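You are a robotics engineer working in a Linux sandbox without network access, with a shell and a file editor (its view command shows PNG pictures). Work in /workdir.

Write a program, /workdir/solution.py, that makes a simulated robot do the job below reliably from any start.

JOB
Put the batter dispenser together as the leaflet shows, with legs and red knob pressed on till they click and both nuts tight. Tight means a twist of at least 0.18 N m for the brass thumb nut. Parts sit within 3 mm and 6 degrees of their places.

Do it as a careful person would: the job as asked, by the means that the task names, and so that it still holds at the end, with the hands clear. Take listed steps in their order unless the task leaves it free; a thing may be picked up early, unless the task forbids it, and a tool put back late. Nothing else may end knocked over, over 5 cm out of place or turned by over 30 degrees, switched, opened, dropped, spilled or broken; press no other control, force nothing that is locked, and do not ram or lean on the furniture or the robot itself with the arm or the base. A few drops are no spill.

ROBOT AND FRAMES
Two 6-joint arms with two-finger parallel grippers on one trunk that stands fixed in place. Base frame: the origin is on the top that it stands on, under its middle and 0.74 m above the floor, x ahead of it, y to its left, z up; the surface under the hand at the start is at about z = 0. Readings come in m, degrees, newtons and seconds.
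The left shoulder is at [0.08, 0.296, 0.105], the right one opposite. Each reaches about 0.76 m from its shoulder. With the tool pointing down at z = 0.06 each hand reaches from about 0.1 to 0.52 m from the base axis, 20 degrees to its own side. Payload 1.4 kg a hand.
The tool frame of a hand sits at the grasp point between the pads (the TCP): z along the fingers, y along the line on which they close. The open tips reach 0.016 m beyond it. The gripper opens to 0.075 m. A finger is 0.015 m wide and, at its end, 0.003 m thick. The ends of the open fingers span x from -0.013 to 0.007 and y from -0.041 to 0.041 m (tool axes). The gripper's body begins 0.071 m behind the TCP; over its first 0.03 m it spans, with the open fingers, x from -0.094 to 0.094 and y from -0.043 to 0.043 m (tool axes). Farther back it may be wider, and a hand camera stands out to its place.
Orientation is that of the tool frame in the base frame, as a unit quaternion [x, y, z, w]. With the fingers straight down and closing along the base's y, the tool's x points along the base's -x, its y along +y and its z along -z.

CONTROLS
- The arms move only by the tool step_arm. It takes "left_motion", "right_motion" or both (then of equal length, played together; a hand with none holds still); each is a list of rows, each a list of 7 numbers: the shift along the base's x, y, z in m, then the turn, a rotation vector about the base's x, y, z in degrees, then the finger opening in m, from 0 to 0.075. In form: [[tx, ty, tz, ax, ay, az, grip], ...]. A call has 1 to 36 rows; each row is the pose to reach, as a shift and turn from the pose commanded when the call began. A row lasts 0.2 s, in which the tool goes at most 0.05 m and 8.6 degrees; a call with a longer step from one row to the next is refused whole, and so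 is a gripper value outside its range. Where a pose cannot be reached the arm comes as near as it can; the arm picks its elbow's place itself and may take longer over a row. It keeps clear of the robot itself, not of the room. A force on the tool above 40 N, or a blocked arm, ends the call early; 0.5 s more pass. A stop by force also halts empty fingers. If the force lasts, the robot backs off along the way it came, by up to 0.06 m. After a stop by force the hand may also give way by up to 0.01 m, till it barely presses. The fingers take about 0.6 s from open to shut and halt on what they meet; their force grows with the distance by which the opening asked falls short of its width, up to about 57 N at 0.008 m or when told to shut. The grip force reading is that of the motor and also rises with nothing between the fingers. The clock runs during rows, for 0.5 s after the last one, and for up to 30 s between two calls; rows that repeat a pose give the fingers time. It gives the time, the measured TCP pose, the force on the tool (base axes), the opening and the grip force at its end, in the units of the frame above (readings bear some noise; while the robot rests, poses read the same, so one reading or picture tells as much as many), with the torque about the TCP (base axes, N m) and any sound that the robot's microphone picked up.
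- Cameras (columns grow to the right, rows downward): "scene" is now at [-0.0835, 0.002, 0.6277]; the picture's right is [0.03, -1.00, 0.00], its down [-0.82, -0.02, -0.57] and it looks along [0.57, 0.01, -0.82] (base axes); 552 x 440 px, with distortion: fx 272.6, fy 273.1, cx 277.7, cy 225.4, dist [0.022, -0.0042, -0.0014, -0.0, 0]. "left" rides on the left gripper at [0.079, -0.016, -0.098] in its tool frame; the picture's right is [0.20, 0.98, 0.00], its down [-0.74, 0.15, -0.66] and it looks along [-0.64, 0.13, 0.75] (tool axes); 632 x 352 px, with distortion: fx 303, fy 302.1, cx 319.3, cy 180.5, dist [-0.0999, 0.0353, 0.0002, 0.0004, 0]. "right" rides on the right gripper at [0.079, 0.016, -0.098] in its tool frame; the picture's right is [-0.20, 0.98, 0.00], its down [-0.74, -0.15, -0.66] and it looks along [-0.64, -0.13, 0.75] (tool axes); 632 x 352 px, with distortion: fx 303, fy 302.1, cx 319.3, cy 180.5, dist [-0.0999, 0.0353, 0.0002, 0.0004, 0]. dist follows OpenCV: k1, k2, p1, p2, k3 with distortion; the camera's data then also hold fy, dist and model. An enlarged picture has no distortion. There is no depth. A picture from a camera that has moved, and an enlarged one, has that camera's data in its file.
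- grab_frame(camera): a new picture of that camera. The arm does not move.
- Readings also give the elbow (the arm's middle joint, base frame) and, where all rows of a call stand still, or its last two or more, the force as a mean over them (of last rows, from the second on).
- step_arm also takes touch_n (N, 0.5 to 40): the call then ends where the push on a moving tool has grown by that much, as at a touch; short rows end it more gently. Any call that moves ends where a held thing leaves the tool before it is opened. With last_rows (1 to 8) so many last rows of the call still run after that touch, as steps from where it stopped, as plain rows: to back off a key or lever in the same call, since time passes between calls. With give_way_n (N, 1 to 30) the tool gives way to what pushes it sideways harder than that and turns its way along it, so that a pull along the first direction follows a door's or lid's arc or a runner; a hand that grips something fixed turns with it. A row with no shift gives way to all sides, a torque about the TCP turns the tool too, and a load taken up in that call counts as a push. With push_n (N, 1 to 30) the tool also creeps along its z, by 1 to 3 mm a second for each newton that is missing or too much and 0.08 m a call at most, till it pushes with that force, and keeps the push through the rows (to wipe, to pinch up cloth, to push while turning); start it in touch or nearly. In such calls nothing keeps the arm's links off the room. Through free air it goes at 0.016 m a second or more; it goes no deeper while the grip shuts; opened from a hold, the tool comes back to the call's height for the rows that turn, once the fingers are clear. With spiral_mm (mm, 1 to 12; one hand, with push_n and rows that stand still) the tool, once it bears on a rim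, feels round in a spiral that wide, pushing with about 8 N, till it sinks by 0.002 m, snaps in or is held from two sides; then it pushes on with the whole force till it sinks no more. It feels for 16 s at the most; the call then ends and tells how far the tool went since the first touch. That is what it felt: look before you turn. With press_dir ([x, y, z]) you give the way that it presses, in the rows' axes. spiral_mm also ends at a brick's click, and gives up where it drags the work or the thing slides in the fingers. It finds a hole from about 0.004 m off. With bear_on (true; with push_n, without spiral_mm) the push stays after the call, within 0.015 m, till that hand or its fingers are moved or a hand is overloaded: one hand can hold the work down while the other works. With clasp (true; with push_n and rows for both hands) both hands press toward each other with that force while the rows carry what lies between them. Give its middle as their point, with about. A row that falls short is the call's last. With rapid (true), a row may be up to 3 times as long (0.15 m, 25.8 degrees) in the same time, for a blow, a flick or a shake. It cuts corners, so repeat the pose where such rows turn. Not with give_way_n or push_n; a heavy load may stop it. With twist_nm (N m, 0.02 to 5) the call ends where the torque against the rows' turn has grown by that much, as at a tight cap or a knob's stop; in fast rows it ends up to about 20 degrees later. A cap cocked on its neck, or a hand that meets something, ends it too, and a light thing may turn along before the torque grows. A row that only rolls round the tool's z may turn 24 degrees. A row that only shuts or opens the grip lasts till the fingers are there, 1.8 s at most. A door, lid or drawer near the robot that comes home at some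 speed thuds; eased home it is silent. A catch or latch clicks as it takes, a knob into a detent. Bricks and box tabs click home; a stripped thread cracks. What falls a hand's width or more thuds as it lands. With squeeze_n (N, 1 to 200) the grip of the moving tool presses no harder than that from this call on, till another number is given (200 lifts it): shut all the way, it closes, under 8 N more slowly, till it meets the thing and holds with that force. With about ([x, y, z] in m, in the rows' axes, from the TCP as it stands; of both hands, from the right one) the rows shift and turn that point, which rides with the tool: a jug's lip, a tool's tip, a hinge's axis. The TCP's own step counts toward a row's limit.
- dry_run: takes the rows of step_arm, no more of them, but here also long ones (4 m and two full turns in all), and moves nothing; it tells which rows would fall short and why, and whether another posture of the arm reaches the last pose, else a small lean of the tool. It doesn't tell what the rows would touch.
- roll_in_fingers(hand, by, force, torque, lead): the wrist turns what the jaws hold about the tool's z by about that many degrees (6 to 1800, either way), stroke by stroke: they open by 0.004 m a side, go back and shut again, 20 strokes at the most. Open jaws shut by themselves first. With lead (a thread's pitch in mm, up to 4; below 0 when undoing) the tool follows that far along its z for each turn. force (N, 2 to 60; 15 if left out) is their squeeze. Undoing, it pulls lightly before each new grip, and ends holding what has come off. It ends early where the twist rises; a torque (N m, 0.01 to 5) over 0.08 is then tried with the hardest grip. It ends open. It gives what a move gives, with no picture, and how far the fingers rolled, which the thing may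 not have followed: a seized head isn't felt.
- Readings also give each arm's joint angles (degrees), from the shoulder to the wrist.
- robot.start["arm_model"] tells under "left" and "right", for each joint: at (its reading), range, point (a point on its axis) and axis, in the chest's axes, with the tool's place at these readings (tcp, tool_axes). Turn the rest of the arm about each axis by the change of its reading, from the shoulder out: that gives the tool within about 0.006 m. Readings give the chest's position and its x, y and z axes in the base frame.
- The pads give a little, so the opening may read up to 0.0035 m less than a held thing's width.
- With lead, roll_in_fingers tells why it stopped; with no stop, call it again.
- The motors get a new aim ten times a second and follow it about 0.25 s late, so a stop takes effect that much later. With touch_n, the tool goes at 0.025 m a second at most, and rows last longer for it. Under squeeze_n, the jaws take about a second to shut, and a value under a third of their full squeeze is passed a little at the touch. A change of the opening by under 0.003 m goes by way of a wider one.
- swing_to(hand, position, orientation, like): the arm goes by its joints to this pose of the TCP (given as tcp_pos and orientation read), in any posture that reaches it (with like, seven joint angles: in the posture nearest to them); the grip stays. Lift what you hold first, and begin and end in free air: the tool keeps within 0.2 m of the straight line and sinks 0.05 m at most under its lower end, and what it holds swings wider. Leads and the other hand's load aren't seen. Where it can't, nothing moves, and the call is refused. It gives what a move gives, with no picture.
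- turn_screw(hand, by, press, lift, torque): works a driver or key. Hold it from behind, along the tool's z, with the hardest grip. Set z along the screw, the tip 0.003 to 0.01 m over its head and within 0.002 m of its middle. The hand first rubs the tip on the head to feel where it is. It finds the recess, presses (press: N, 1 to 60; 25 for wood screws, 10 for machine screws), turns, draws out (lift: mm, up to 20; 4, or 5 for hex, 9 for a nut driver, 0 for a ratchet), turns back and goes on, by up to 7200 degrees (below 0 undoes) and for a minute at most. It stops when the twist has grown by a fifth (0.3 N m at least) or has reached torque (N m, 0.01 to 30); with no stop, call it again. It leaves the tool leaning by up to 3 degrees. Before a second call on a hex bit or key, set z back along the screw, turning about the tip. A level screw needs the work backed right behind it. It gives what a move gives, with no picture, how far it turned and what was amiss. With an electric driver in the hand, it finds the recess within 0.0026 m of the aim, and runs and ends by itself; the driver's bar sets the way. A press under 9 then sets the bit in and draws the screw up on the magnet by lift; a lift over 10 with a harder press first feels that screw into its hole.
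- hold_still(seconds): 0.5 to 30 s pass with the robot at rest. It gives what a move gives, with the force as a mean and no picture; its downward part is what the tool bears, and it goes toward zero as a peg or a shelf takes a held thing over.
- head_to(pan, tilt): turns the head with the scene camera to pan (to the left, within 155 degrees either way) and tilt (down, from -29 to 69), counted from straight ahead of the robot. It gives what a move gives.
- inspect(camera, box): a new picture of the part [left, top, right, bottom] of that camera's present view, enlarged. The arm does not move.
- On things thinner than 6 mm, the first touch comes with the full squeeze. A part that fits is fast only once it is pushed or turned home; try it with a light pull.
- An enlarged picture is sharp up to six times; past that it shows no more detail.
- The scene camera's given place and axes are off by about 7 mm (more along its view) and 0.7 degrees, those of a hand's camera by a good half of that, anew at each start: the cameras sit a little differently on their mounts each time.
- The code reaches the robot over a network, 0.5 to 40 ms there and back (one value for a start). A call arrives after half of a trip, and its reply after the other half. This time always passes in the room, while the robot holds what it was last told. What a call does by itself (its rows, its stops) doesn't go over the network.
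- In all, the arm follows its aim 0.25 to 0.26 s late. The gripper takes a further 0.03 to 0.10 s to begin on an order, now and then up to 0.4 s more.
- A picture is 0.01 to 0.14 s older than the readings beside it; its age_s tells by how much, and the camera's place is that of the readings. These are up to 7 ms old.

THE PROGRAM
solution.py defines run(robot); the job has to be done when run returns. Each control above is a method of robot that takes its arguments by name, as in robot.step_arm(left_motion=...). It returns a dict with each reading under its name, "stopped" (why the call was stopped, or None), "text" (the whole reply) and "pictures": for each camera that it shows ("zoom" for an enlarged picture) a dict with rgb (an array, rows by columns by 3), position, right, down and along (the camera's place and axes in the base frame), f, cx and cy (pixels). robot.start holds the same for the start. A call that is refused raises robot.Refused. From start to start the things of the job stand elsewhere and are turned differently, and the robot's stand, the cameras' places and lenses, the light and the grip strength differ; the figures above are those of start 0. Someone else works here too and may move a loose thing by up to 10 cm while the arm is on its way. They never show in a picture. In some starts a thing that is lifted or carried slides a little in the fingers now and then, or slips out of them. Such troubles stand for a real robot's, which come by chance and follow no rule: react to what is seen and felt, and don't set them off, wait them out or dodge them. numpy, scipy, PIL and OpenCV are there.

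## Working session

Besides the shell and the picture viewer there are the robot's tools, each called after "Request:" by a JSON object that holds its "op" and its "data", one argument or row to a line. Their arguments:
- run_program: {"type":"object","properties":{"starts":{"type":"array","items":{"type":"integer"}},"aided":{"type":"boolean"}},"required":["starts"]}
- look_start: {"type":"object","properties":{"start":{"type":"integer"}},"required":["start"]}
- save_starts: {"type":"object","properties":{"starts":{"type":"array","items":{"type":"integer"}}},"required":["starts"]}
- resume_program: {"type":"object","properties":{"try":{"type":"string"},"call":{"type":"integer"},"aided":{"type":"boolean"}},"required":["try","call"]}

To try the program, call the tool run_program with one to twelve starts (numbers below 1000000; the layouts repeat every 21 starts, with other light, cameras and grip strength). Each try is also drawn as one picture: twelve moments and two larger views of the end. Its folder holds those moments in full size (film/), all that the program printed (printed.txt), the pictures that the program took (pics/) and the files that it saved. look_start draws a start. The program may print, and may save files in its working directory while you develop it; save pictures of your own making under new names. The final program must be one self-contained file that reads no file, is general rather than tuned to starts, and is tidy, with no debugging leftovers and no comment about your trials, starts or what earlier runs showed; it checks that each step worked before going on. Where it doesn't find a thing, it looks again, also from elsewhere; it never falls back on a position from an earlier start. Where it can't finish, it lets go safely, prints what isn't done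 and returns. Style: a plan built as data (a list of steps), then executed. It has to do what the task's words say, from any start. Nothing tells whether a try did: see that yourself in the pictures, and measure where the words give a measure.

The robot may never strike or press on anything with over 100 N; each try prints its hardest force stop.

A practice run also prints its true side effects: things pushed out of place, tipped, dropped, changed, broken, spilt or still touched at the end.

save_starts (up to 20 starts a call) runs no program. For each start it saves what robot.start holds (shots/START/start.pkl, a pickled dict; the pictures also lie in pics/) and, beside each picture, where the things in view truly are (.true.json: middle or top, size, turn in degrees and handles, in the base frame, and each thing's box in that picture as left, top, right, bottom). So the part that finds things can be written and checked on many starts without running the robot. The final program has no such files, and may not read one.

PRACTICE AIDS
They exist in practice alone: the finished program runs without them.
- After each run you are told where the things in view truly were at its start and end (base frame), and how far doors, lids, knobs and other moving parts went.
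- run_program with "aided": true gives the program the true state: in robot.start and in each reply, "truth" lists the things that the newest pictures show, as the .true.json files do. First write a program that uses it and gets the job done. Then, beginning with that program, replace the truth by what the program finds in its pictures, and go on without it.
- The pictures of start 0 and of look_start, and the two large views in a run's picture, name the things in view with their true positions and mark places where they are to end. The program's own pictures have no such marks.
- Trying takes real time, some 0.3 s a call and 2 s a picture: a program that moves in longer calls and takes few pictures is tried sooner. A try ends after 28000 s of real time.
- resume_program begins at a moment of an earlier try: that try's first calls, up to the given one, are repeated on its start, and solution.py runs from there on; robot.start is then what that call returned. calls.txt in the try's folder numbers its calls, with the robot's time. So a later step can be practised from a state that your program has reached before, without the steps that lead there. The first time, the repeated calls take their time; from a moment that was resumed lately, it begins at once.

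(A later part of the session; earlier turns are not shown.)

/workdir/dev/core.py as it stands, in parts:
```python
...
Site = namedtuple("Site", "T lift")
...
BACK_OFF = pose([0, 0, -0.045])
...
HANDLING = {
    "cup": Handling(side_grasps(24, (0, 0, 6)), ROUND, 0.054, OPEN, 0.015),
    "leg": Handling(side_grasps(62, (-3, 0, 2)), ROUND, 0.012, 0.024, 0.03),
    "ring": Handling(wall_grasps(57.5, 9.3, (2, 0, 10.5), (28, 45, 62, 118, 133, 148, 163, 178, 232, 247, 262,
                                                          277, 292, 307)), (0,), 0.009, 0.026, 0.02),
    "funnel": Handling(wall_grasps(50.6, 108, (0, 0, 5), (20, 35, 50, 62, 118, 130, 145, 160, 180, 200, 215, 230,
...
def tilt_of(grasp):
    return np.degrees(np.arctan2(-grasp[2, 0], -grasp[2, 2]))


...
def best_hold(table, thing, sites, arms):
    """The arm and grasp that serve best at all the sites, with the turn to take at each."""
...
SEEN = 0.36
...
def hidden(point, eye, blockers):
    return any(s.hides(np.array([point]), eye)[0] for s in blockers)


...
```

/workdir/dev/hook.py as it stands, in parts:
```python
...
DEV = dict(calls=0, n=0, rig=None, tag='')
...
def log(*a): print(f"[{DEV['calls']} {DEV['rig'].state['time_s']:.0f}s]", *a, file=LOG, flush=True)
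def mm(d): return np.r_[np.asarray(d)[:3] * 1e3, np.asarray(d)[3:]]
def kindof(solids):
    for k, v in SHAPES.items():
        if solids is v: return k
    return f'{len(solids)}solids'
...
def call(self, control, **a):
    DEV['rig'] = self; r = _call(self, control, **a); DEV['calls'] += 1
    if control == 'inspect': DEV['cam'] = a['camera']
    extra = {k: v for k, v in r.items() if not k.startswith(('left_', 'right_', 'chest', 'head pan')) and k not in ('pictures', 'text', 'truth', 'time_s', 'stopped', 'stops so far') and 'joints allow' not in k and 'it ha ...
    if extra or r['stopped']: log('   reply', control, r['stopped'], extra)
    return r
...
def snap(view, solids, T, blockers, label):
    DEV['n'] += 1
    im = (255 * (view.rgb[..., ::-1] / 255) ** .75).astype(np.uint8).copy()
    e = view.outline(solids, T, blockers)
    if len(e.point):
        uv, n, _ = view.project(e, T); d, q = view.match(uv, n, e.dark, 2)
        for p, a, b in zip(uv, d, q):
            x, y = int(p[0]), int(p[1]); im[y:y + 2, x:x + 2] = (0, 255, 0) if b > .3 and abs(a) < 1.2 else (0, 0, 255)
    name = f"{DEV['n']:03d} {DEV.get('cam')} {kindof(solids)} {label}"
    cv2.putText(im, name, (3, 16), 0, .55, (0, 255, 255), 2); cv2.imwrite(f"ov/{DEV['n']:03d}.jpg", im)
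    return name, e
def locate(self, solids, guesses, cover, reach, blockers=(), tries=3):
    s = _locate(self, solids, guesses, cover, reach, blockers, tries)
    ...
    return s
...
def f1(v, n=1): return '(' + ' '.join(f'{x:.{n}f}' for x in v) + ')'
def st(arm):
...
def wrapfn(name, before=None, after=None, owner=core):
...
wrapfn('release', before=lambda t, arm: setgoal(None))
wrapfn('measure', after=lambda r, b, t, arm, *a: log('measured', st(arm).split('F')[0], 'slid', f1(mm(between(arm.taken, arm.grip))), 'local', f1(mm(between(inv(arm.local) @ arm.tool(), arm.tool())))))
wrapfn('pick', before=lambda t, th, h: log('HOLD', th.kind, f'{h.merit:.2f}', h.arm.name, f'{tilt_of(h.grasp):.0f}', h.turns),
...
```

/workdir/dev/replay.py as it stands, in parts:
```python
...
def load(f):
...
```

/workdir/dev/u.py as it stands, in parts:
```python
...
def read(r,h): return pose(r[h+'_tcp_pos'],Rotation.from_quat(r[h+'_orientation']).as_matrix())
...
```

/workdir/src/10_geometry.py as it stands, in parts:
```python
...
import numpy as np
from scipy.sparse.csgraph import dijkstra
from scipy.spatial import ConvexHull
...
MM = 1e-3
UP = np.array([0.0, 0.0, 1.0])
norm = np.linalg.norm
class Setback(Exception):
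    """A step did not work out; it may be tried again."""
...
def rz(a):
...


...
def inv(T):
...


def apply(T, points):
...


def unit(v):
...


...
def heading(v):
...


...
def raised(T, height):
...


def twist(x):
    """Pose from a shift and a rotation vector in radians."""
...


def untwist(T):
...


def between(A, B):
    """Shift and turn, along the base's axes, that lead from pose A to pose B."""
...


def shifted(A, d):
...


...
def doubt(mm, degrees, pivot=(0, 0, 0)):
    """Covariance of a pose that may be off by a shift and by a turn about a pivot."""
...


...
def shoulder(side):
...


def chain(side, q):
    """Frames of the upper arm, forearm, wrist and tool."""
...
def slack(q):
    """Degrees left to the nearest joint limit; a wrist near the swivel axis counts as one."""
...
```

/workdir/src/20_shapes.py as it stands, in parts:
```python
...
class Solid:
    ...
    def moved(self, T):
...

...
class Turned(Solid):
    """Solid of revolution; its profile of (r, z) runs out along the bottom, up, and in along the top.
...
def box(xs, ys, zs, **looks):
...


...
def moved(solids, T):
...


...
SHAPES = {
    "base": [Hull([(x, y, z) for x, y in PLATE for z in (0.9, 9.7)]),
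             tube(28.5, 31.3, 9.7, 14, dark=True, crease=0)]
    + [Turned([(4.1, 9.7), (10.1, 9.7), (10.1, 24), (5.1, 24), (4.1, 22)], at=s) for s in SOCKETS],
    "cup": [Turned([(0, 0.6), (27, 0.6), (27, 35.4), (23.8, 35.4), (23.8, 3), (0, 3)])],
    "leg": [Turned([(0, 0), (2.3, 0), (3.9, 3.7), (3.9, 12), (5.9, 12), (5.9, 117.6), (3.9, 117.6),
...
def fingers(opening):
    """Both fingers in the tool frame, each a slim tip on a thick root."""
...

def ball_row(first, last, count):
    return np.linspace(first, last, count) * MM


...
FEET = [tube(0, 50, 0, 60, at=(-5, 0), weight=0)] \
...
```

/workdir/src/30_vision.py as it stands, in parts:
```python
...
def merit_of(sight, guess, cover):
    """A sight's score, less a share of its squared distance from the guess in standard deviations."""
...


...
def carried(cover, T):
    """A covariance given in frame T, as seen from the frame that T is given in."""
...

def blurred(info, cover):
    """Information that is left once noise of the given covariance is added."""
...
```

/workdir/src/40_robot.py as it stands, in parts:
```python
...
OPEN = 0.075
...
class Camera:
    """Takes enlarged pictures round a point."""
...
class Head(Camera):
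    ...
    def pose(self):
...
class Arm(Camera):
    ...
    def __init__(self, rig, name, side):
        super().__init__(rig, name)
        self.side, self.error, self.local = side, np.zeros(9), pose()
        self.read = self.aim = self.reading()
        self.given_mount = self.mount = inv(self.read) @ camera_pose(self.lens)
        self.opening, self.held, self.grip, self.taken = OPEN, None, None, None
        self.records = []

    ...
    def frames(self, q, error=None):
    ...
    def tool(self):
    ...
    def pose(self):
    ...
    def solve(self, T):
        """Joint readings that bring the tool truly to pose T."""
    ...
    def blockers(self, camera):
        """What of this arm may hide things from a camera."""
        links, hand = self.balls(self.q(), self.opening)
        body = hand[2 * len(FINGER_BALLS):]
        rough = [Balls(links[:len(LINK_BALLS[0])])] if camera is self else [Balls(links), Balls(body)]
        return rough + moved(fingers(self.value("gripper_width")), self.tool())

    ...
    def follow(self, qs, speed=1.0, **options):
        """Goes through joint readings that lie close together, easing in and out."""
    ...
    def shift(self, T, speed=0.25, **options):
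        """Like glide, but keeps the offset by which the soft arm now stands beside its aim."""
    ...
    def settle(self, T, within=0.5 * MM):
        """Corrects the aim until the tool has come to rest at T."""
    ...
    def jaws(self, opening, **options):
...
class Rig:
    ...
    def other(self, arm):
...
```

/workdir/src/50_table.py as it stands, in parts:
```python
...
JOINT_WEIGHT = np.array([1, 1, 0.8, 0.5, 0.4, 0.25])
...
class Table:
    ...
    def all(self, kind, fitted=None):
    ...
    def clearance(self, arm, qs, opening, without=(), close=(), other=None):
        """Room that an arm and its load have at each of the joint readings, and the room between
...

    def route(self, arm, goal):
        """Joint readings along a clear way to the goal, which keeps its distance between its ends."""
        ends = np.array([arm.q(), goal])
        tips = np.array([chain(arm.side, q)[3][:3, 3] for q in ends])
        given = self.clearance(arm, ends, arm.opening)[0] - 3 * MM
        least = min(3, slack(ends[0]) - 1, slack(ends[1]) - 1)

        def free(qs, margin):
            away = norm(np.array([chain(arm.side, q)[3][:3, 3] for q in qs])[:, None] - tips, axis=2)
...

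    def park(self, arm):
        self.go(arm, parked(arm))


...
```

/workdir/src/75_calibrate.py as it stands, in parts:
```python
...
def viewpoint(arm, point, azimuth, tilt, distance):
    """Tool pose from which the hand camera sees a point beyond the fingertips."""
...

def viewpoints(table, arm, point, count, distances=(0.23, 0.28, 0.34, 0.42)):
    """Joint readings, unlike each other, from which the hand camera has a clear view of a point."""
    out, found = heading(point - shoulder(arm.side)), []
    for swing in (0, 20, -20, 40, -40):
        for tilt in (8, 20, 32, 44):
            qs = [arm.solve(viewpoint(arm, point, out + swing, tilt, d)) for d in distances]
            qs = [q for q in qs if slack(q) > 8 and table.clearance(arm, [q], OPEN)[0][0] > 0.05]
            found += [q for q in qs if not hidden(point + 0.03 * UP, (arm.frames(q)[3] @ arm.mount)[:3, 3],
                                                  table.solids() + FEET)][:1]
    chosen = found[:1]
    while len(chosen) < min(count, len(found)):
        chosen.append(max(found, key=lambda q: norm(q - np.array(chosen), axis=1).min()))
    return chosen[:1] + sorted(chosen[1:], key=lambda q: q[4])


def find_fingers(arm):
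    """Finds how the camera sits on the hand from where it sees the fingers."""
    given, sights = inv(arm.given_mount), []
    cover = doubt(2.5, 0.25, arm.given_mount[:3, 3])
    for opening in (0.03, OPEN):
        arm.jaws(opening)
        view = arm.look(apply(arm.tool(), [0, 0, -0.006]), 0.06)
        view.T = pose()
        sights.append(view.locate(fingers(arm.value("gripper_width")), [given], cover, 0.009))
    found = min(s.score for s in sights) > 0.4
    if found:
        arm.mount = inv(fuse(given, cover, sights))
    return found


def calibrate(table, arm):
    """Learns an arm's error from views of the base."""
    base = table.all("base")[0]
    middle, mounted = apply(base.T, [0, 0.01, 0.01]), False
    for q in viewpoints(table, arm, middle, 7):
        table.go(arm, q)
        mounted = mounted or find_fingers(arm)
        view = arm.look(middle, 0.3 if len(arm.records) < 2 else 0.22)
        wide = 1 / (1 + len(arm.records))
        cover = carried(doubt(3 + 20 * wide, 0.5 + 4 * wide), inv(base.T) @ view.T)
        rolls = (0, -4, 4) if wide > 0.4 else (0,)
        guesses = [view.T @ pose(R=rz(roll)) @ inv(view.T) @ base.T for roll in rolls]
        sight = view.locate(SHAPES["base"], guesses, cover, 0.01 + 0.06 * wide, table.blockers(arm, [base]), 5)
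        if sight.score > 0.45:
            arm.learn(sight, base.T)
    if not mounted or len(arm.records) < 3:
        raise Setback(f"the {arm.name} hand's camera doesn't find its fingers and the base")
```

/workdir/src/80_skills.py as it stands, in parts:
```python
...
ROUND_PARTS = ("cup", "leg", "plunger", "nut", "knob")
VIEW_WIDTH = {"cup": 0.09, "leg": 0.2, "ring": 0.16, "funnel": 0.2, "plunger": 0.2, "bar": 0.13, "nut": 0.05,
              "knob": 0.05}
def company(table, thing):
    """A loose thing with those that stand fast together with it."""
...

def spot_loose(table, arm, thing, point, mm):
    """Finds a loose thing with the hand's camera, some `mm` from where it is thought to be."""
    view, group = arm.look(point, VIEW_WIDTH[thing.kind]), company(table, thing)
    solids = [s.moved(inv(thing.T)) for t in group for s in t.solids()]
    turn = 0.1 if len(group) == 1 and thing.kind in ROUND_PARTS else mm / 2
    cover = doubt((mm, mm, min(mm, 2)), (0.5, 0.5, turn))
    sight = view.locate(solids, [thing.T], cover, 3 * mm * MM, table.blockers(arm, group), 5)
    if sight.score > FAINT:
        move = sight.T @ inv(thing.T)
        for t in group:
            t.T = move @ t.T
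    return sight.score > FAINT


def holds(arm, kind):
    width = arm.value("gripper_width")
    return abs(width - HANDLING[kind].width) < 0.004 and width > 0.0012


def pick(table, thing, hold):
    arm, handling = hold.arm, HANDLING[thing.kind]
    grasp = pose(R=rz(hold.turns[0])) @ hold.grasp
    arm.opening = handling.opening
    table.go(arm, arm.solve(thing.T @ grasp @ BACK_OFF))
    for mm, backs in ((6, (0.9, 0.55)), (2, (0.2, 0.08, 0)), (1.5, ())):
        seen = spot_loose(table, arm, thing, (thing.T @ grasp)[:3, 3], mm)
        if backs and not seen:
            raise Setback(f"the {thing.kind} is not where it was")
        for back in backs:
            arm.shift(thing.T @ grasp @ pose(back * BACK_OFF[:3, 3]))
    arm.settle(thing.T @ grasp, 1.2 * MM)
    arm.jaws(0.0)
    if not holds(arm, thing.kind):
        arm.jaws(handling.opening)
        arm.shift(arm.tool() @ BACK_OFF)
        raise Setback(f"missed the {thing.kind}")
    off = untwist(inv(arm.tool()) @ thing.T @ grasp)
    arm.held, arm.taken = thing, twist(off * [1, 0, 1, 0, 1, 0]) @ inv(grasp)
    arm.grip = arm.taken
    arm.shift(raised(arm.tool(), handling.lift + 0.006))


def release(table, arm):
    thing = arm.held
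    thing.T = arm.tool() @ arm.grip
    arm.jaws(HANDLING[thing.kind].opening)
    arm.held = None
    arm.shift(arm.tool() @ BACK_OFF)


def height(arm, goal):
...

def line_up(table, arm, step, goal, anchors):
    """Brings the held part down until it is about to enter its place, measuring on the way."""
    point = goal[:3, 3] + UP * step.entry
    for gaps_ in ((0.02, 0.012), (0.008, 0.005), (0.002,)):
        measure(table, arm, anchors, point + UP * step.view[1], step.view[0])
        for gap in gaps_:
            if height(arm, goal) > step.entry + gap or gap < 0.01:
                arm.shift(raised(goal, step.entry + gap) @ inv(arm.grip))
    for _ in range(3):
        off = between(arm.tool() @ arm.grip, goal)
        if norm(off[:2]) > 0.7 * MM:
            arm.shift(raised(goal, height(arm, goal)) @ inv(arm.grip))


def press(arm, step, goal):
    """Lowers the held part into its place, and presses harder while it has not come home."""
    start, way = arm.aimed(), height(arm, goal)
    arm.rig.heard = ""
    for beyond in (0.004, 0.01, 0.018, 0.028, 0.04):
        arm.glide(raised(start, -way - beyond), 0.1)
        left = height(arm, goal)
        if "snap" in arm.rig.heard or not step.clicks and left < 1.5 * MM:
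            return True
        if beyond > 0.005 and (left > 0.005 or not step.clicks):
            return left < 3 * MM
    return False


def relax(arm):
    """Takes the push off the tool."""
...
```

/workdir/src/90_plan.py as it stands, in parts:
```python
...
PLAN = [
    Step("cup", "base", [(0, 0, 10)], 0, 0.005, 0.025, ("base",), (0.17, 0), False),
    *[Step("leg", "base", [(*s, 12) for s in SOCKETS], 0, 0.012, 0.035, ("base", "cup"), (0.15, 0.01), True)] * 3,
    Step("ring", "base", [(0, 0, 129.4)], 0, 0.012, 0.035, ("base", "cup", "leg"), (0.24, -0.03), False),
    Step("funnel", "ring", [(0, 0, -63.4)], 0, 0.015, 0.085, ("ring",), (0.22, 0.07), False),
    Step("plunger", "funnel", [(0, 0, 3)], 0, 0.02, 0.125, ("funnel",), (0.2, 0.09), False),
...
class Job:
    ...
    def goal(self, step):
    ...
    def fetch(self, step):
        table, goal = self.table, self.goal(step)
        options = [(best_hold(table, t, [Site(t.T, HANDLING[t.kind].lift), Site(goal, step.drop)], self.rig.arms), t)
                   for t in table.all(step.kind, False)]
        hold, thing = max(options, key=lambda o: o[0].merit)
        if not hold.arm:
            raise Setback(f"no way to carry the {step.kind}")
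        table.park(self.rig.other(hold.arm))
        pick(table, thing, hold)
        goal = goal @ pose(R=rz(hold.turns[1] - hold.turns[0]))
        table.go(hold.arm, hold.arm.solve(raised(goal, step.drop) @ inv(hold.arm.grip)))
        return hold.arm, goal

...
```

```bash
cd /workdir && python3 - <<'E'
p='src/20_shapes.py'; s=open(p).read()
s=s.replace('''def ball_row(''','''PALM = box((-60, 8), (-45, 45), (-110, -63.5), weight=0)


def ball_row(''').replace("Turned([(4.1, 9.7), (10.1, 9.7), (10.1, 24), (5.1, 24), (4.1, 22)], at=s)","Turned([(4.1, 9.7), (10, 9.7), (10, 23.2), (9.3, 24), (5, 24), (4.1, 22.3)], at=s)")
open(p,'w').write(s)
p='src/40_robot.py'; s=open(p).read()
s=s.replace('''moved(fingers(self.value("gripper_width")), self.tool())''','''moved(fingers(self.value("gripper_width")) + [PALM], self.tool())''')
s=s.replace("self.opening, self.held, self.grip, self.taken = OPEN, None, None, None","self.opening, self.held, self.grip = OPEN, None, None")
open(p,'w').write(s)
p='src/50_table.py'; s=open(p).read()
old=s[s.index('    def route('):s.index('    def park(')]
new='''    def escape(self, arm, q):
        """Joint readings along the best short way from q into the open, on which nothing comes closer."""
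        T, shares = arm.frames(q)[3], np.linspace(0, 1, 17)
        ways = [[arm.solve(P @ pose(-0.16 * k * UP * back)) for k in shares for P in [raised(T, 0.16 * k * up)]]
                for up, back in ((1, 0), (0.7, 0.5), (0, 1))]
        ways += [q + np.outer(45 * shares, [0, *way, 0, 0]) for way in ((-1, 0, 0), (-1, 0.5, 0), (0, -1, 0))]
        best = (-1, [q])
        for qs in map(np.array, ways):
            qs = qs[np.minimum.accumulate([*map(slack, qs)]) >= min(3, slack(q) - 1)]
            room = self.clearance(arm, qs, arm.opening)[0]
            value = np.where(np.minimum.accumulate(room) > min(room[0] - 2 * MM, 0.02), room.clip(None, 0.052), -1)
            value -= 0.0003 * np.arange(len(qs))
            if value.max() > best[0]:
                best = (value.max(), qs[:value.argmax() + 1])
        return best[1]

    def route(self, arm, goal):
        """Joint readings along a clear way to the goal, which keeps its distance between its ends."""
        first, last = self.escape(arm, arm.q()), self.escape(arm, goal)[::-1]
        ends = np.array([first[-1], last[0]])
        tips = np.array([chain(arm.side, q)[3][:3, 3] for q in ends])
        given = self.clearance(arm, ends, arm.opening)[0] - 3 * MM
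        least = min(3, slack(ends[0]) - 1, slack(ends[1]) - 1)

        def free(qs, margin):
            away = norm(np.array([chain(arm.side, q)[3][:3, 3] for q in qs])[:, None] - tips, axis=2)
            need = np.minimum(margin, (given + 4 * margin * away).min(1))
            return (self.clearance(arm, qs, arm.opening)[0] >= need) & (np.array([*map(slack, qs)]) >= least)

        def leg(a, b):
            return np.linspace(a, b, int(norm((b - a) * JOINT_WEIGHT) / 2.5) + 3)[1:]

        lifts = [end + k * np.array([0, *way, 0, 0]) for end in ends for k in (10, 25)
                 for way in ((-1, 0, 0), (0, -1, 0), (-1, 0.5, 0), (-1, 1, -1))]
        for margin, count in ((0.045, 20), (0.03, 40), (0.015, 60)):
            mix = self.random.uniform(-0.3, 1.3, (count, 1)).clip(0, 1)
            scatter = self.random.normal([0, -18, -5, -10, 0, 0], [12, 15, 15, 18, 15, 15], (count, 6))
            nodes = np.vstack([lifts, ends[0] + mix * (ends[1] - ends[0]) + scatter])
            nodes = np.vstack([ends, nodes[free(nodes, margin)]])
            cost, checked = norm((nodes[:, None] - nodes) * JOINT_WEIGHT, axis=2) + 5, set()
            for _ in range(4 * count):
                before, way = dijkstra(cost, indices=0, return_predecessors=True)[1], [1]
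                while way[0] > 0:
                    way.insert(0, before[way[0]])
                if way[0] < 0:
                    break
                for i, j in zip(way, way[1:]):
                    if (i, j) not in checked and not free(leg(nodes[i], nodes[j]), margin).all():
                        cost[i, j] = cost[j, i] = np.inf
                        break
                    checked.add((i, j))
                else:
                    return np.vstack([first, *(leg(nodes[i], nodes[j]) for i, j in zip(way, way[1:])), last])
        raise Setback(f"no clear way for the {arm.name} arm")

    def go(self, arm, goal):
        if slack(goal) < 0:
            raise Setback(f"out of the {arm.name} arm's reach")
        if abs(goal - arm.q()).max() > 2.5:
            stopped = arm.follow(self.route(arm, goal), 0.7 if arm.held else 1.0)
            arm.local, arm.aim = pose(), arm.read
            if stopped:
                raise Setback(f"the {arm.name} arm was stopped on its way: {stopped}")

    def reach(self, arm, T):
        """Takes the tool to a pose elsewhere, where the arm's present local correction doesn't apply."""
        self.go(arm, arm.solve(arm.local @ T))

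'''
s=s.replace(old,new); open(p,'w').write(s)
p='src/75_calibrate.py'; s=open(p).read()
old=s[s.index('def viewpoints('):s.index('def find_fingers(')]
new='''def viewpoints(table, arm, point, swings, others=(None,)):
    """Joint readings from which the hand camera has a clear view of a point, wherever the other arm is."""
    out, found = heading(point - shoulder(arm.side)), []
    blockers = table.solids([table.rig.other(arm).held]) + FEET + table.rig.other(arm).blockers(arm)
    for swing in swings:
        for tilt in (8, 20, 32, 44):
            qs = [arm.solve(viewpoint(arm, point, out + swing, tilt, d)) for d in (0.23, 0.28, 0.34, 0.42)]
            for q in qs:
                if slack(q) > 8 and not hidden(point, (arm.frames(q)[3] @ arm.mount)[:3, 3], blockers) \\
                        and all(table.clearance(arm, [q], OPEN, other=other)[0][0] > 0.05 for other in others):
                    found.append(q)
                    break
    return found


def unlike(found, count):
    """Some of the joint readings, as unlike each other as can be."""
    chosen = found[:1]
    while len(chosen) < min(count, len(found)):
        chosen.append(max(found, key=lambda q: norm(q - np.array(chosen), axis=1).min()))
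    return chosen[:1] + sorted(chosen[1:], key=lambda q: q[4])


'''
s=s.replace(old,new).replace("for q in viewpoints(table, arm, middle, 7):","for q in unlike(viewpoints(table, arm, middle + 0.02 * UP, (0, 20, -20, 40, -40)), 7):")
open(p,'w').write(s)
E
cat > src/78_measure.py <<'E'
# ---------------------------------------------------------------- measuring at close range

FAINT = 0.3
Look = namedtuple("Look", "camera view blur")


def post_watcher(table, arm, point, poses):
    """Sends the other arm to where its camera sees a point from the side while this one works there."""
    watcher, others = table.rig.other(arm), [arm.solve(T) for T in poses]
    across = np.cross(unit(point - arm.pose()[:3, 3]), UP)

    def worth(q):
        ray = point - (watcher.frames(q)[3] @ watcher.mount)[:3, 3]
        return abs(unit(ray) @ unit(across)) - norm(ray) - abs(unit(ray)[2] + 0.5)

    found = viewpoints(table, watcher, point, range(-60, 61, 15), others)
    if found:
        table.go(watcher, max(found, key=worth))
    return [watcher] * bool(found)


def anchored(table, cameras, anchors, point, width):
    """Views whose poses are corrected by where they show the anchors, with the doubt left in each."""
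    solids, looks = [s for t in anchors for s in t.solids()], []
    for camera in cameras:
        view, fixed = camera.look(point, width), camera is table.rig.head
        cover = doubt(2, 0.25, view.T[:3, 3]) if fixed else doubt(3, 0.7, view.T[:3, 3])
        sight = view.locate(solids, [pose()], cover, 0.015, table.blockers(camera, anchors))
        if sight.score > SEEN:
            view.T = inv(sight.T) @ view.T
            if not fixed:
                camera.local = inv(sight.T) @ camera.local
            blur = np.linalg.inv(np.linalg.inv(cover) + sight.info) + doubt(0.4 if fixed else 0.25, 0.15, point)
            looks.append(Look(camera, view, blur))
    if not looks:
        raise Setback(f"the {anchors[0].kind} is not where it was")
    return looks


def triangulate(table, thing, looks, cover, holder=None):
    """Finds a thing in several views. The holder's own view tells how it sits in the fingers, the
    others also where the hand is. Returns both corrections, and the best score among the views."""
    T, x, best = thing.T, np.zeros(12), 0
    stray = next((look.blur for look in looks if look.camera is holder), doubt(3, 0.7, T[:3, 3]))
    cover = block_diag(carried(stray, inv(T)) * bool(holder), cover)
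    for camera, view, blur in looks:
        H = np.c_[np.eye(6) * (camera is not holder), np.eye(6)]
        guess = T @ twist(H @ x)
        spread = H @ cover @ H.T + (doubt(0.25, 0.2) if camera is holder else carried(blur, inv(T)))
        sight = view.locate(SHAPES[thing.kind], [guess], 2 * spread + doubt(0.5, 0.3), 0.015,
                            table.blockers(camera, [thing]))
        if merit_of(sight, guess, 2 * spread + doubt(0.5, 0.3)) > FAINT:
            gain = cover @ H.T @ blurred(sight.info, spread)
            x, cover = x + gain @ untwist(inv(guess) @ sight.T), cover - gain @ H @ cover
            best = max(best, sight.score)
    return twist(x[:6]), twist(x[6:]), best


def measure(table, arm, looks):
    """Finds where the held part is against the anchors."""
    part = arm.held
    part.T = T = arm.tool() @ arm.grip
    play = carried(doubt((2.5, 0.8, 2.5), (1.5, 3.5, 1.5)), inv(arm.grip))
    stray, slid, score = triangulate(table, part, looks, play, arm)
    arm.local, arm.grip = T @ stray @ inv(T) @ arm.local, arm.grip @ slid
    part.T = arm.tool() @ arm.grip
    return score > 0


def check_place(table, thing, looks, cover):
    """Finds a thing that stands free against the anchors; tells whether it was seen."""
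    _, off, score = triangulate(table, thing, looks, cover)
    thing.T = thing.T @ off
    return score > 0


E
sed -i 's/^from scipy.sparse.csgraph import dijkstra/from scipy.linalg import block_diag\nfrom scipy.sparse.csgraph import dijkstra/' src/10_geometry.py
python3 - <<'E'
p='/workdir/src/80_skills.py'; s=open(p).read()
old=s[s.index('def spot_loose('):s.index('def holds(')]
new='''def spot_loose(table, arm, thing, point, mm):
    """Finds a loose thing with the hand's camera, some `mm` from where it is thought to be."""
    view, group = arm.look(point, VIEW_WIDTH[thing.kind] + 4 * mm * MM), company(table, thing)
    solids = [s.moved(inv(thing.T)) for t in group for s in t.solids()]
    turn = 0.1 if len(group) == 1 and thing.kind in ROUND_PARTS else mm / 2
    cover = doubt((mm, mm, 0.6 * mm), (0.5, 0.5, turn))
    sight = view.locate(solids, [thing.T], cover, 3 * mm * MM, table.blockers(arm, group), 5)
    if sight.score > FAINT:
        off = between(thing.T, sight.T)
        level = shifted(thing.T, off * [1, 1, 0, 0, 0, 1])
        arm.local, move = level @ inv(sight.T) @ arm.local, level @ inv(thing.T)
        for t in group:
            t.T = move @ t.T
    return sight.score > FAINT


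'''
s=s.replace(old,new)
old=s[s.index('def pick('):s.index('def release(')]
new='''def backed(T, distance):
    return T @ pose(-distance * UP)


def pick(table, thing, hold):
    arm, handling = hold.arm, HANDLING[thing.kind]
    grasp = pose(R=rz(hold.turns[0])) @ hold.grasp
    arm.opening, far = handling.opening, 0.045
    while far < 0.13:
        q = arm.solve(backed(thing.T @ grasp, far + 0.015))
        if slack(q) < 5 or table.clearance(arm, [q], arm.opening, [thing])[0][0] < 0.012:
            break
        far += 0.015
    table.reach(arm, backed(thing.T @ grasp, far))
    for mm, backs in ((7, (0.04,)), (4, (0.02, 0.008)), (2, (0.003, 0)), (1.5, ())):
        seen = spot_loose(table, arm, thing, (thing.T @ grasp)[:3, 3], mm)
        if backs and not seen:
            raise Setback(f"the {thing.kind} is not where it was")
        for back in backs:
            arm.shift(backed(thing.T @ grasp, back))
    arm.settle(thing.T @ grasp, 1.2 * MM)
    arm.jaws(0.0)
    if not holds(arm, thing.kind):
        arm.jaws(handling.opening)
        arm.shift(arm.tool() @ BACK_OFF)
        raise Setback(f"missed the {thing.kind}")
    off = untwist(inv(arm.tool()) @ thing.T @ grasp)
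    arm.held, arm.grip = thing, twist(off * [1, 0, 1, 0, 1, 0]) @ inv(grasp)
    arm.shift(raised(arm.tool(), handling.lift + 0.006))


'''
s=s.replace(old,new)
old=s[s.index('def line_up('):s.index('def press(')]
new='''def line_up(table, arm, step, goal, look):
    """Brings the held part down until it is about to enter its place, measuring on the way."""
    for clear in ((0.02, 0.012, 0.008), (0.004, 0.002)):
        measure(table, arm, look())
        for gap in clear:
            if height(arm, goal) > step.entry + gap or gap < 0.01:
                arm.shift(raised(goal, step.entry + gap) @ inv(arm.grip))
    for _ in range(3):
        off = between(arm.tool() @ arm.grip, goal)
        if norm(off[:2]) > 0.8 * MM:
            arm.shift(raised(goal, height(arm, goal)) @ inv(arm.grip))


'''
s=s.replace(old,new); open(p,'w').write(s)
p='/workdir/src/90_plan.py'; s=open(p).read()
s=s.replace("table.go(hold.arm, hold.arm.solve(raised(goal, step.drop) @ inv(hold.arm.grip)))","table.reach(hold.arm, raised(goal, step.drop) @ inv(hold.arm.grip))")
old=s[s.index('        line_up(table, arm, step, goal, anchors)'):]
new='''        point, end = goal[:3, 3] + UP * (step.entry + step.view[1]), goal @ inv(arm.grip)
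        cameras = post_watcher(table, arm, point + 0.006 * UP, [arm.tool(), end, end @ BACK_OFF]) + [arm, self.rig.head]

        def look():
            return anchored(table, cameras, anchors, point, step.view[0])

        for _ in range(3):
            line_up(table, arm, step, goal, look)
            if press(arm, step, goal):
                break
            relax(arm)
            arm.shift(raised(arm.tool(), step.entry + 0.018 - height(arm, goal)))
        else:
            raise Setback(f"the {step.kind} doesn't go home")
        relax(arm)
        release(table, arm)
        thing.fitted, thing.T = True, goal
        check_place(table, thing, look(), doubt(1, 0.7) if step.clicks else doubt(1.5, 2))
'''
s=s.replace(old,new); open(p,'w').write(s)
p='/workdir/dev/hook.py'; s=open(p).read()
s=s[:s.index("wrapfn('measure'")]+'''wrapfn('measure', before=lambda t, arm, *a: arm.grip, after=lambda r, b, t, arm, *a: log('measured', r, st(arm).split('F')[0], 'slid', f1(mm(between(b, arm.grip))), 'local', f1(mm(between(inv(arm.local) @ arm.tool(), arm.tool())))))
wrapfn('pick', before=lambda t, th, h: log('HOLD', th.kind, f'{h.merit:.2f}', h.arm.name, f'{tilt_of(h.grasp):.0f}', h.turns),
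       after=lambda r, b, t, th, h: log('picked', st(h.arm), 'off', f1(mm(between(inv(pose(R=rz(h.turns[0])) @ h.grasp), h.arm.grip)))))
wrapfn('check_place', before=lambda t, th, *a: th.T, after=lambda r, b, t, th, *a: log('placed', r, f1(mm(between(b, th.T)))))
'''
s=s.replace("def kindof(solids):","def kindof(solids):\n    if solids and solids[0].__class__ is Hull and len(solids) > 1 and not any(solids is v for v in SHAPES.values()): return f'grp{len(solids)}'")
s=s.replace("    if control == 'inspect': DEV['cam'] = a['camera']\n","    if control == 'inspect': DEV['cam'] = a['camera']\n")
s=s.replace('''{DEV.get('cam')}''','''{getattr(view, 'cam', '?')}''')
s+='''_look = Camera.look
def look(self, *a):
    v = _look(self, *a); v.cam = self.name; return v
Camera.look = look
'''
open(p,'w').write(s)
E
python3 build.py hook e2; cd dev; cat > t3.py <<'E'
from u import *
job,*_=pickle.load(open('/workdir/runs/017_start5/fail.pkl','rb')); tb=job.table; arm=job.rig.arms[0]
step=PLAN[2]; goal=job.goal(step); t=time.time()
hold,th=max([(best_hold(tb,t,[Site(t.T,.03),Site(goal,step.drop)],job.rig.arms),t) for t in tb.all('leg',False)],key=lambda o:o[0].merit); print(time.time()-t)
q=arm.solve(th.T@pose(R=rz(hold.turns[0]))@hold.grasp@BACK_OFF); t=time.time(); r=tb.route(arm,q); print(time.time()-t, tb.clearance(arm,r,.024)[0]*1e3)
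t=time.time(); print(len(viewpoints(tb,job.rig.arms[1],goal[:3,3]+.03*UP,range(-60,61,15),[arm.q()]*3)),time.time()-t)
E
python3 t3.py
```

```text
2.4184489250183105
0.4987955093383789 [17.21 17.19 17.12 17.71 20.83 26.77 34.55 43.3  52.61 51.62 50.08 49.59 50.17 51.84 54.52 58.13 60.   60.   60.   60.   60.   60.   60.   60.   60.   60.   60.   60.
 60.   60.   60.   60.   60.   60.   60.   60.   60.   60.   60.   60.   60.   60.   60.   60.   60.   60.   60.   60.   60.   60.   60.   60.   60.   60.   60.   60.
 60.   60.   60.   60.   60.   60.   60.   60.   60.   60.   60.   60.   60.   58.22 55.14 53.07 53.07 46.09 39.28 32.57 26.   19.68]
7 0.3840663433074951
```

Request:
{"op": "run_program", "data": {
  "starts": [16,5,0],
  "aided": true
}}

```text
start 16: the program ran to its end; ended at 465 s after 295 calls; force stops 0; side effects: none; picture: runs/020_start16/film.png
truly, at the start (base frame, m): dispenser base middle [0.272, 0.068, 0.012], turned 4.0 degrees; drip cup middle [0.344, 0.543, 0.018], turned -35.0 degrees; carrier ring middle [0.246, 0.305, 0.014], turned -60.0 degrees; batter funnel middle [0.421, -0.244, 0.07], turned -90.0 degrees; valve plunger middle [0.433, 0.221, 0.078], turned -88.0 degrees; guide bar middle [0.361, -0.078, 0.005], turned 167.0 degrees; dispenser leg middle [0.428, 0.365, 0.075], turned -88.0 degrees; dispenser leg middle [0.43, 0.317, 0.075], turned -88.0 degrees; dispenser leg middle [0.431, 0.269, 0.075], turned -88.0 degrees; brass thumb nut middle [0.26, -0.158, 0.007], turned -146.0 degrees; brass thumb nut middle [0.281, -0.413, 0.007], turned 140.0 degrees; red plunger knob middle [0.501, -0.012, 0.013], turned 92.0 degrees; drying block middle [0.431, 0.293, 0.011], turned -88.0 degrees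; funnel rest middle [0.421, -0.199, 0.038], turned -80.0 degrees; dispenser leaflet middle [0.579, 0.35, 0.133], turned -90.0 degrees
truly, at the end (base frame, m): dispenser base middle [0.272, 0.068, 0.012], turned 4.0 degrees; drip cup middle [0.273, 0.057, 0.028], turned -122.0 degrees; carrier ring middle [0.274, 0.067, 0.144], turned 4.0 degrees; batter funnel middle [0.319, 0.06, 0.137], turned 4.0 degrees; valve plunger middle [0.274, 0.057, 0.146], turned -97.0 degrees; guide bar middle [0.361, -0.078, 0.005], turned 167.0 degrees; dispenser leg middle [0.339, 0.033, 0.077], turned -56.0 degrees; dispenser leg middle [0.212, 0.024, 0.077], turned -147.0 degrees; dispenser leg middle [0.268, 0.128, 0.077], turned -115.0 degrees; brass thumb nut middle [0.26, -0.158, 0.007], turned -146.0 degrees; brass thumb nut middle [0.281, -0.413, 0.007], turned 140.0 degrees; red plunger knob middle [0.501, -0.012, 0.013], turned 92.0 degrees

start 5: the program ran to its end; ended at 495 s after 312 calls; force stops 0; side effects: none; picture: runs/020_start5/film.png
truly, at the start (base frame, m): dispenser base middle [0.176, 0.089, 0.012], turned 176.0 degrees; drip cup middle [0.301, 0.467, 0.018], turned -141.0 degrees; carrier ring middle [0.228, 0.306, 0.014], turned -48.0 degrees; batter funnel middle [0.545, -0.136, 0.07], turned -98.0 degrees; valve plunger middle [0.442, 0.287, 0.078], turned -96.0 degrees; guide bar middle [0.407, 0.125, 0.005], turned 68.0 degrees; dispenser leg middle [0.457, 0.43, 0.075], turned -96.0 degrees; dispenser leg middle [0.452, 0.382, 0.075], turned -96.0 degrees; dispenser leg middle [0.447, 0.335, 0.075], turned -96.0 degrees; brass thumb nut middle [0.43, -0.233, 0.007], turned -79.0 degrees; brass thumb nut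 middle [0.266, -0.085, 0.007], turned -109.0 degrees; red plunger knob middle [0.127, -0.147, 0.013], turned -137.0 degrees; funnel rest middle [0.552, -0.092, 0.038], turned -88.0 degrees; drying block middle [0.45, 0.359, 0.011], turned -96.0 degrees; dispenser leaflet middle [0.625, 0.415, 0.133], turned -90.0 degrees
truly, at the end (base frame, m): dispenser base middle [0.176, 0.09, 0.012], turned 176.0 degrees; drip cup middle [0.178, 0.099, 0.028], turned 135.0 degrees; carrier ring middle [0.176, 0.09, 0.144], turned 176.0 degrees; batter funnel middle [0.133, 0.101, 0.137], turned 176.0 degrees; valve plunger middle [0.178, 0.098, 0.146], turned -113.0 degrees; guide bar middle [0.407, 0.125, 0.005], turned 68.0 degrees; dispenser leg middle [0.172, 0.03, 0.077], turned -95.0 degrees; dispenser leg middle [0.242, 0.124, 0.077], turned -145.0 degrees; dispenser leg middle [0.116, 0.134, 0.077], turned -148.0 degrees; brass thumb nut middle [0.43, -0.233, 0.007], turned -79.0 degrees; brass thumb nut middle [0.266, -0.085, 0.007], turned -109.0 degrees; red plunger knob middle [0.127, -0.147, 0.013], turned -137.0 degrees

start 0: the program ran to its end; ended at 89 s after 59 calls; force stops 0; side effects: none; picture: runs/020_start0/film.png
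truly, at the start (base frame, m): dispenser base middle [0.255, -0.029, 0.012], turned -108.0 degrees; drip cup middle [0.282, 0.394, 0.018], turned 159.0 degrees; carrier ring middle [0.257, 0.241, 0.014], turned -72.0 degrees; batter funnel middle [0.52, -0.265, 0.07], turned -127.0 degrees; valve plunger middle [0.435, 0.16, 0.078], turned -81.0 degrees; guide bar middle [0.354, -0.339, 0.005], turned -79.0 degrees; dispenser leg middle [0.412, 0.302, 0.075], turned -81.0 degrees; dispenser leg middle [0.419, 0.255, 0.075], turned -81.0 degrees; dispenser leg middle [0.427, 0.207, 0.075], turned -81.0 degrees; brass thumb nut middle [0.086, -0.142, 0.007], turned 37.0 degrees; brass thumb nut middle [0.274, -0.259, 0.007], turned 61.0 degrees; red plunger knob middle [0.426, -0.09, 0.013], turned 143.0 degrees; drying block middle [0.423, 0.231, 0.011], turned -81.0 degrees; funnel rest middle [0.547, -0.229, 0.038], turned -117.0 degrees; dispenser leaflet middle [0.614, 0.341, 0.133], turned -93.0 degrees
truly, at the end (base frame, m): dispenser base middle [0.255, -0.029, 0.012], turned -108.0 degrees; drip cup middle [0.345, 0.391, 0.018], turned 161.0 degrees; carrier ring middle [0.257, 0.241, 0.014], turned -72.0 degrees; batter funnel middle [0.52, -0.265, 0.07], turned -127.0 degrees; valve plunger middle [0.435, 0.16, 0.078], turned -81.0 degrees; guide bar middle [0.354, -0.339, 0.005], turned -79.0 degrees; dispenser leg middle [0.412, 0.302, 0.075], turned -81.0 degrees; dispenser leg middle [0.419, 0.255, 0.075], turned -81.0 degrees; dispenser leg middle [0.427, 0.207, 0.075], turned -81.0 degrees; brass thumb nut middle [0.086, -0.142, 0.007], turned 37.0 degrees; brass thumb nut middle [0.274, -0.259, 0.007], turned 61.0 degrees; red plunger knob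 middle [0.426, -0.09, 0.013], turned 143.0 degrees; drying block middle [0.423, 0.231, 0.011], turned -81.0 degrees; dispenser leaflet middle [0.614, 0.341, 0.133], turned -93.0 degrees
0 the cup is not where it was
```

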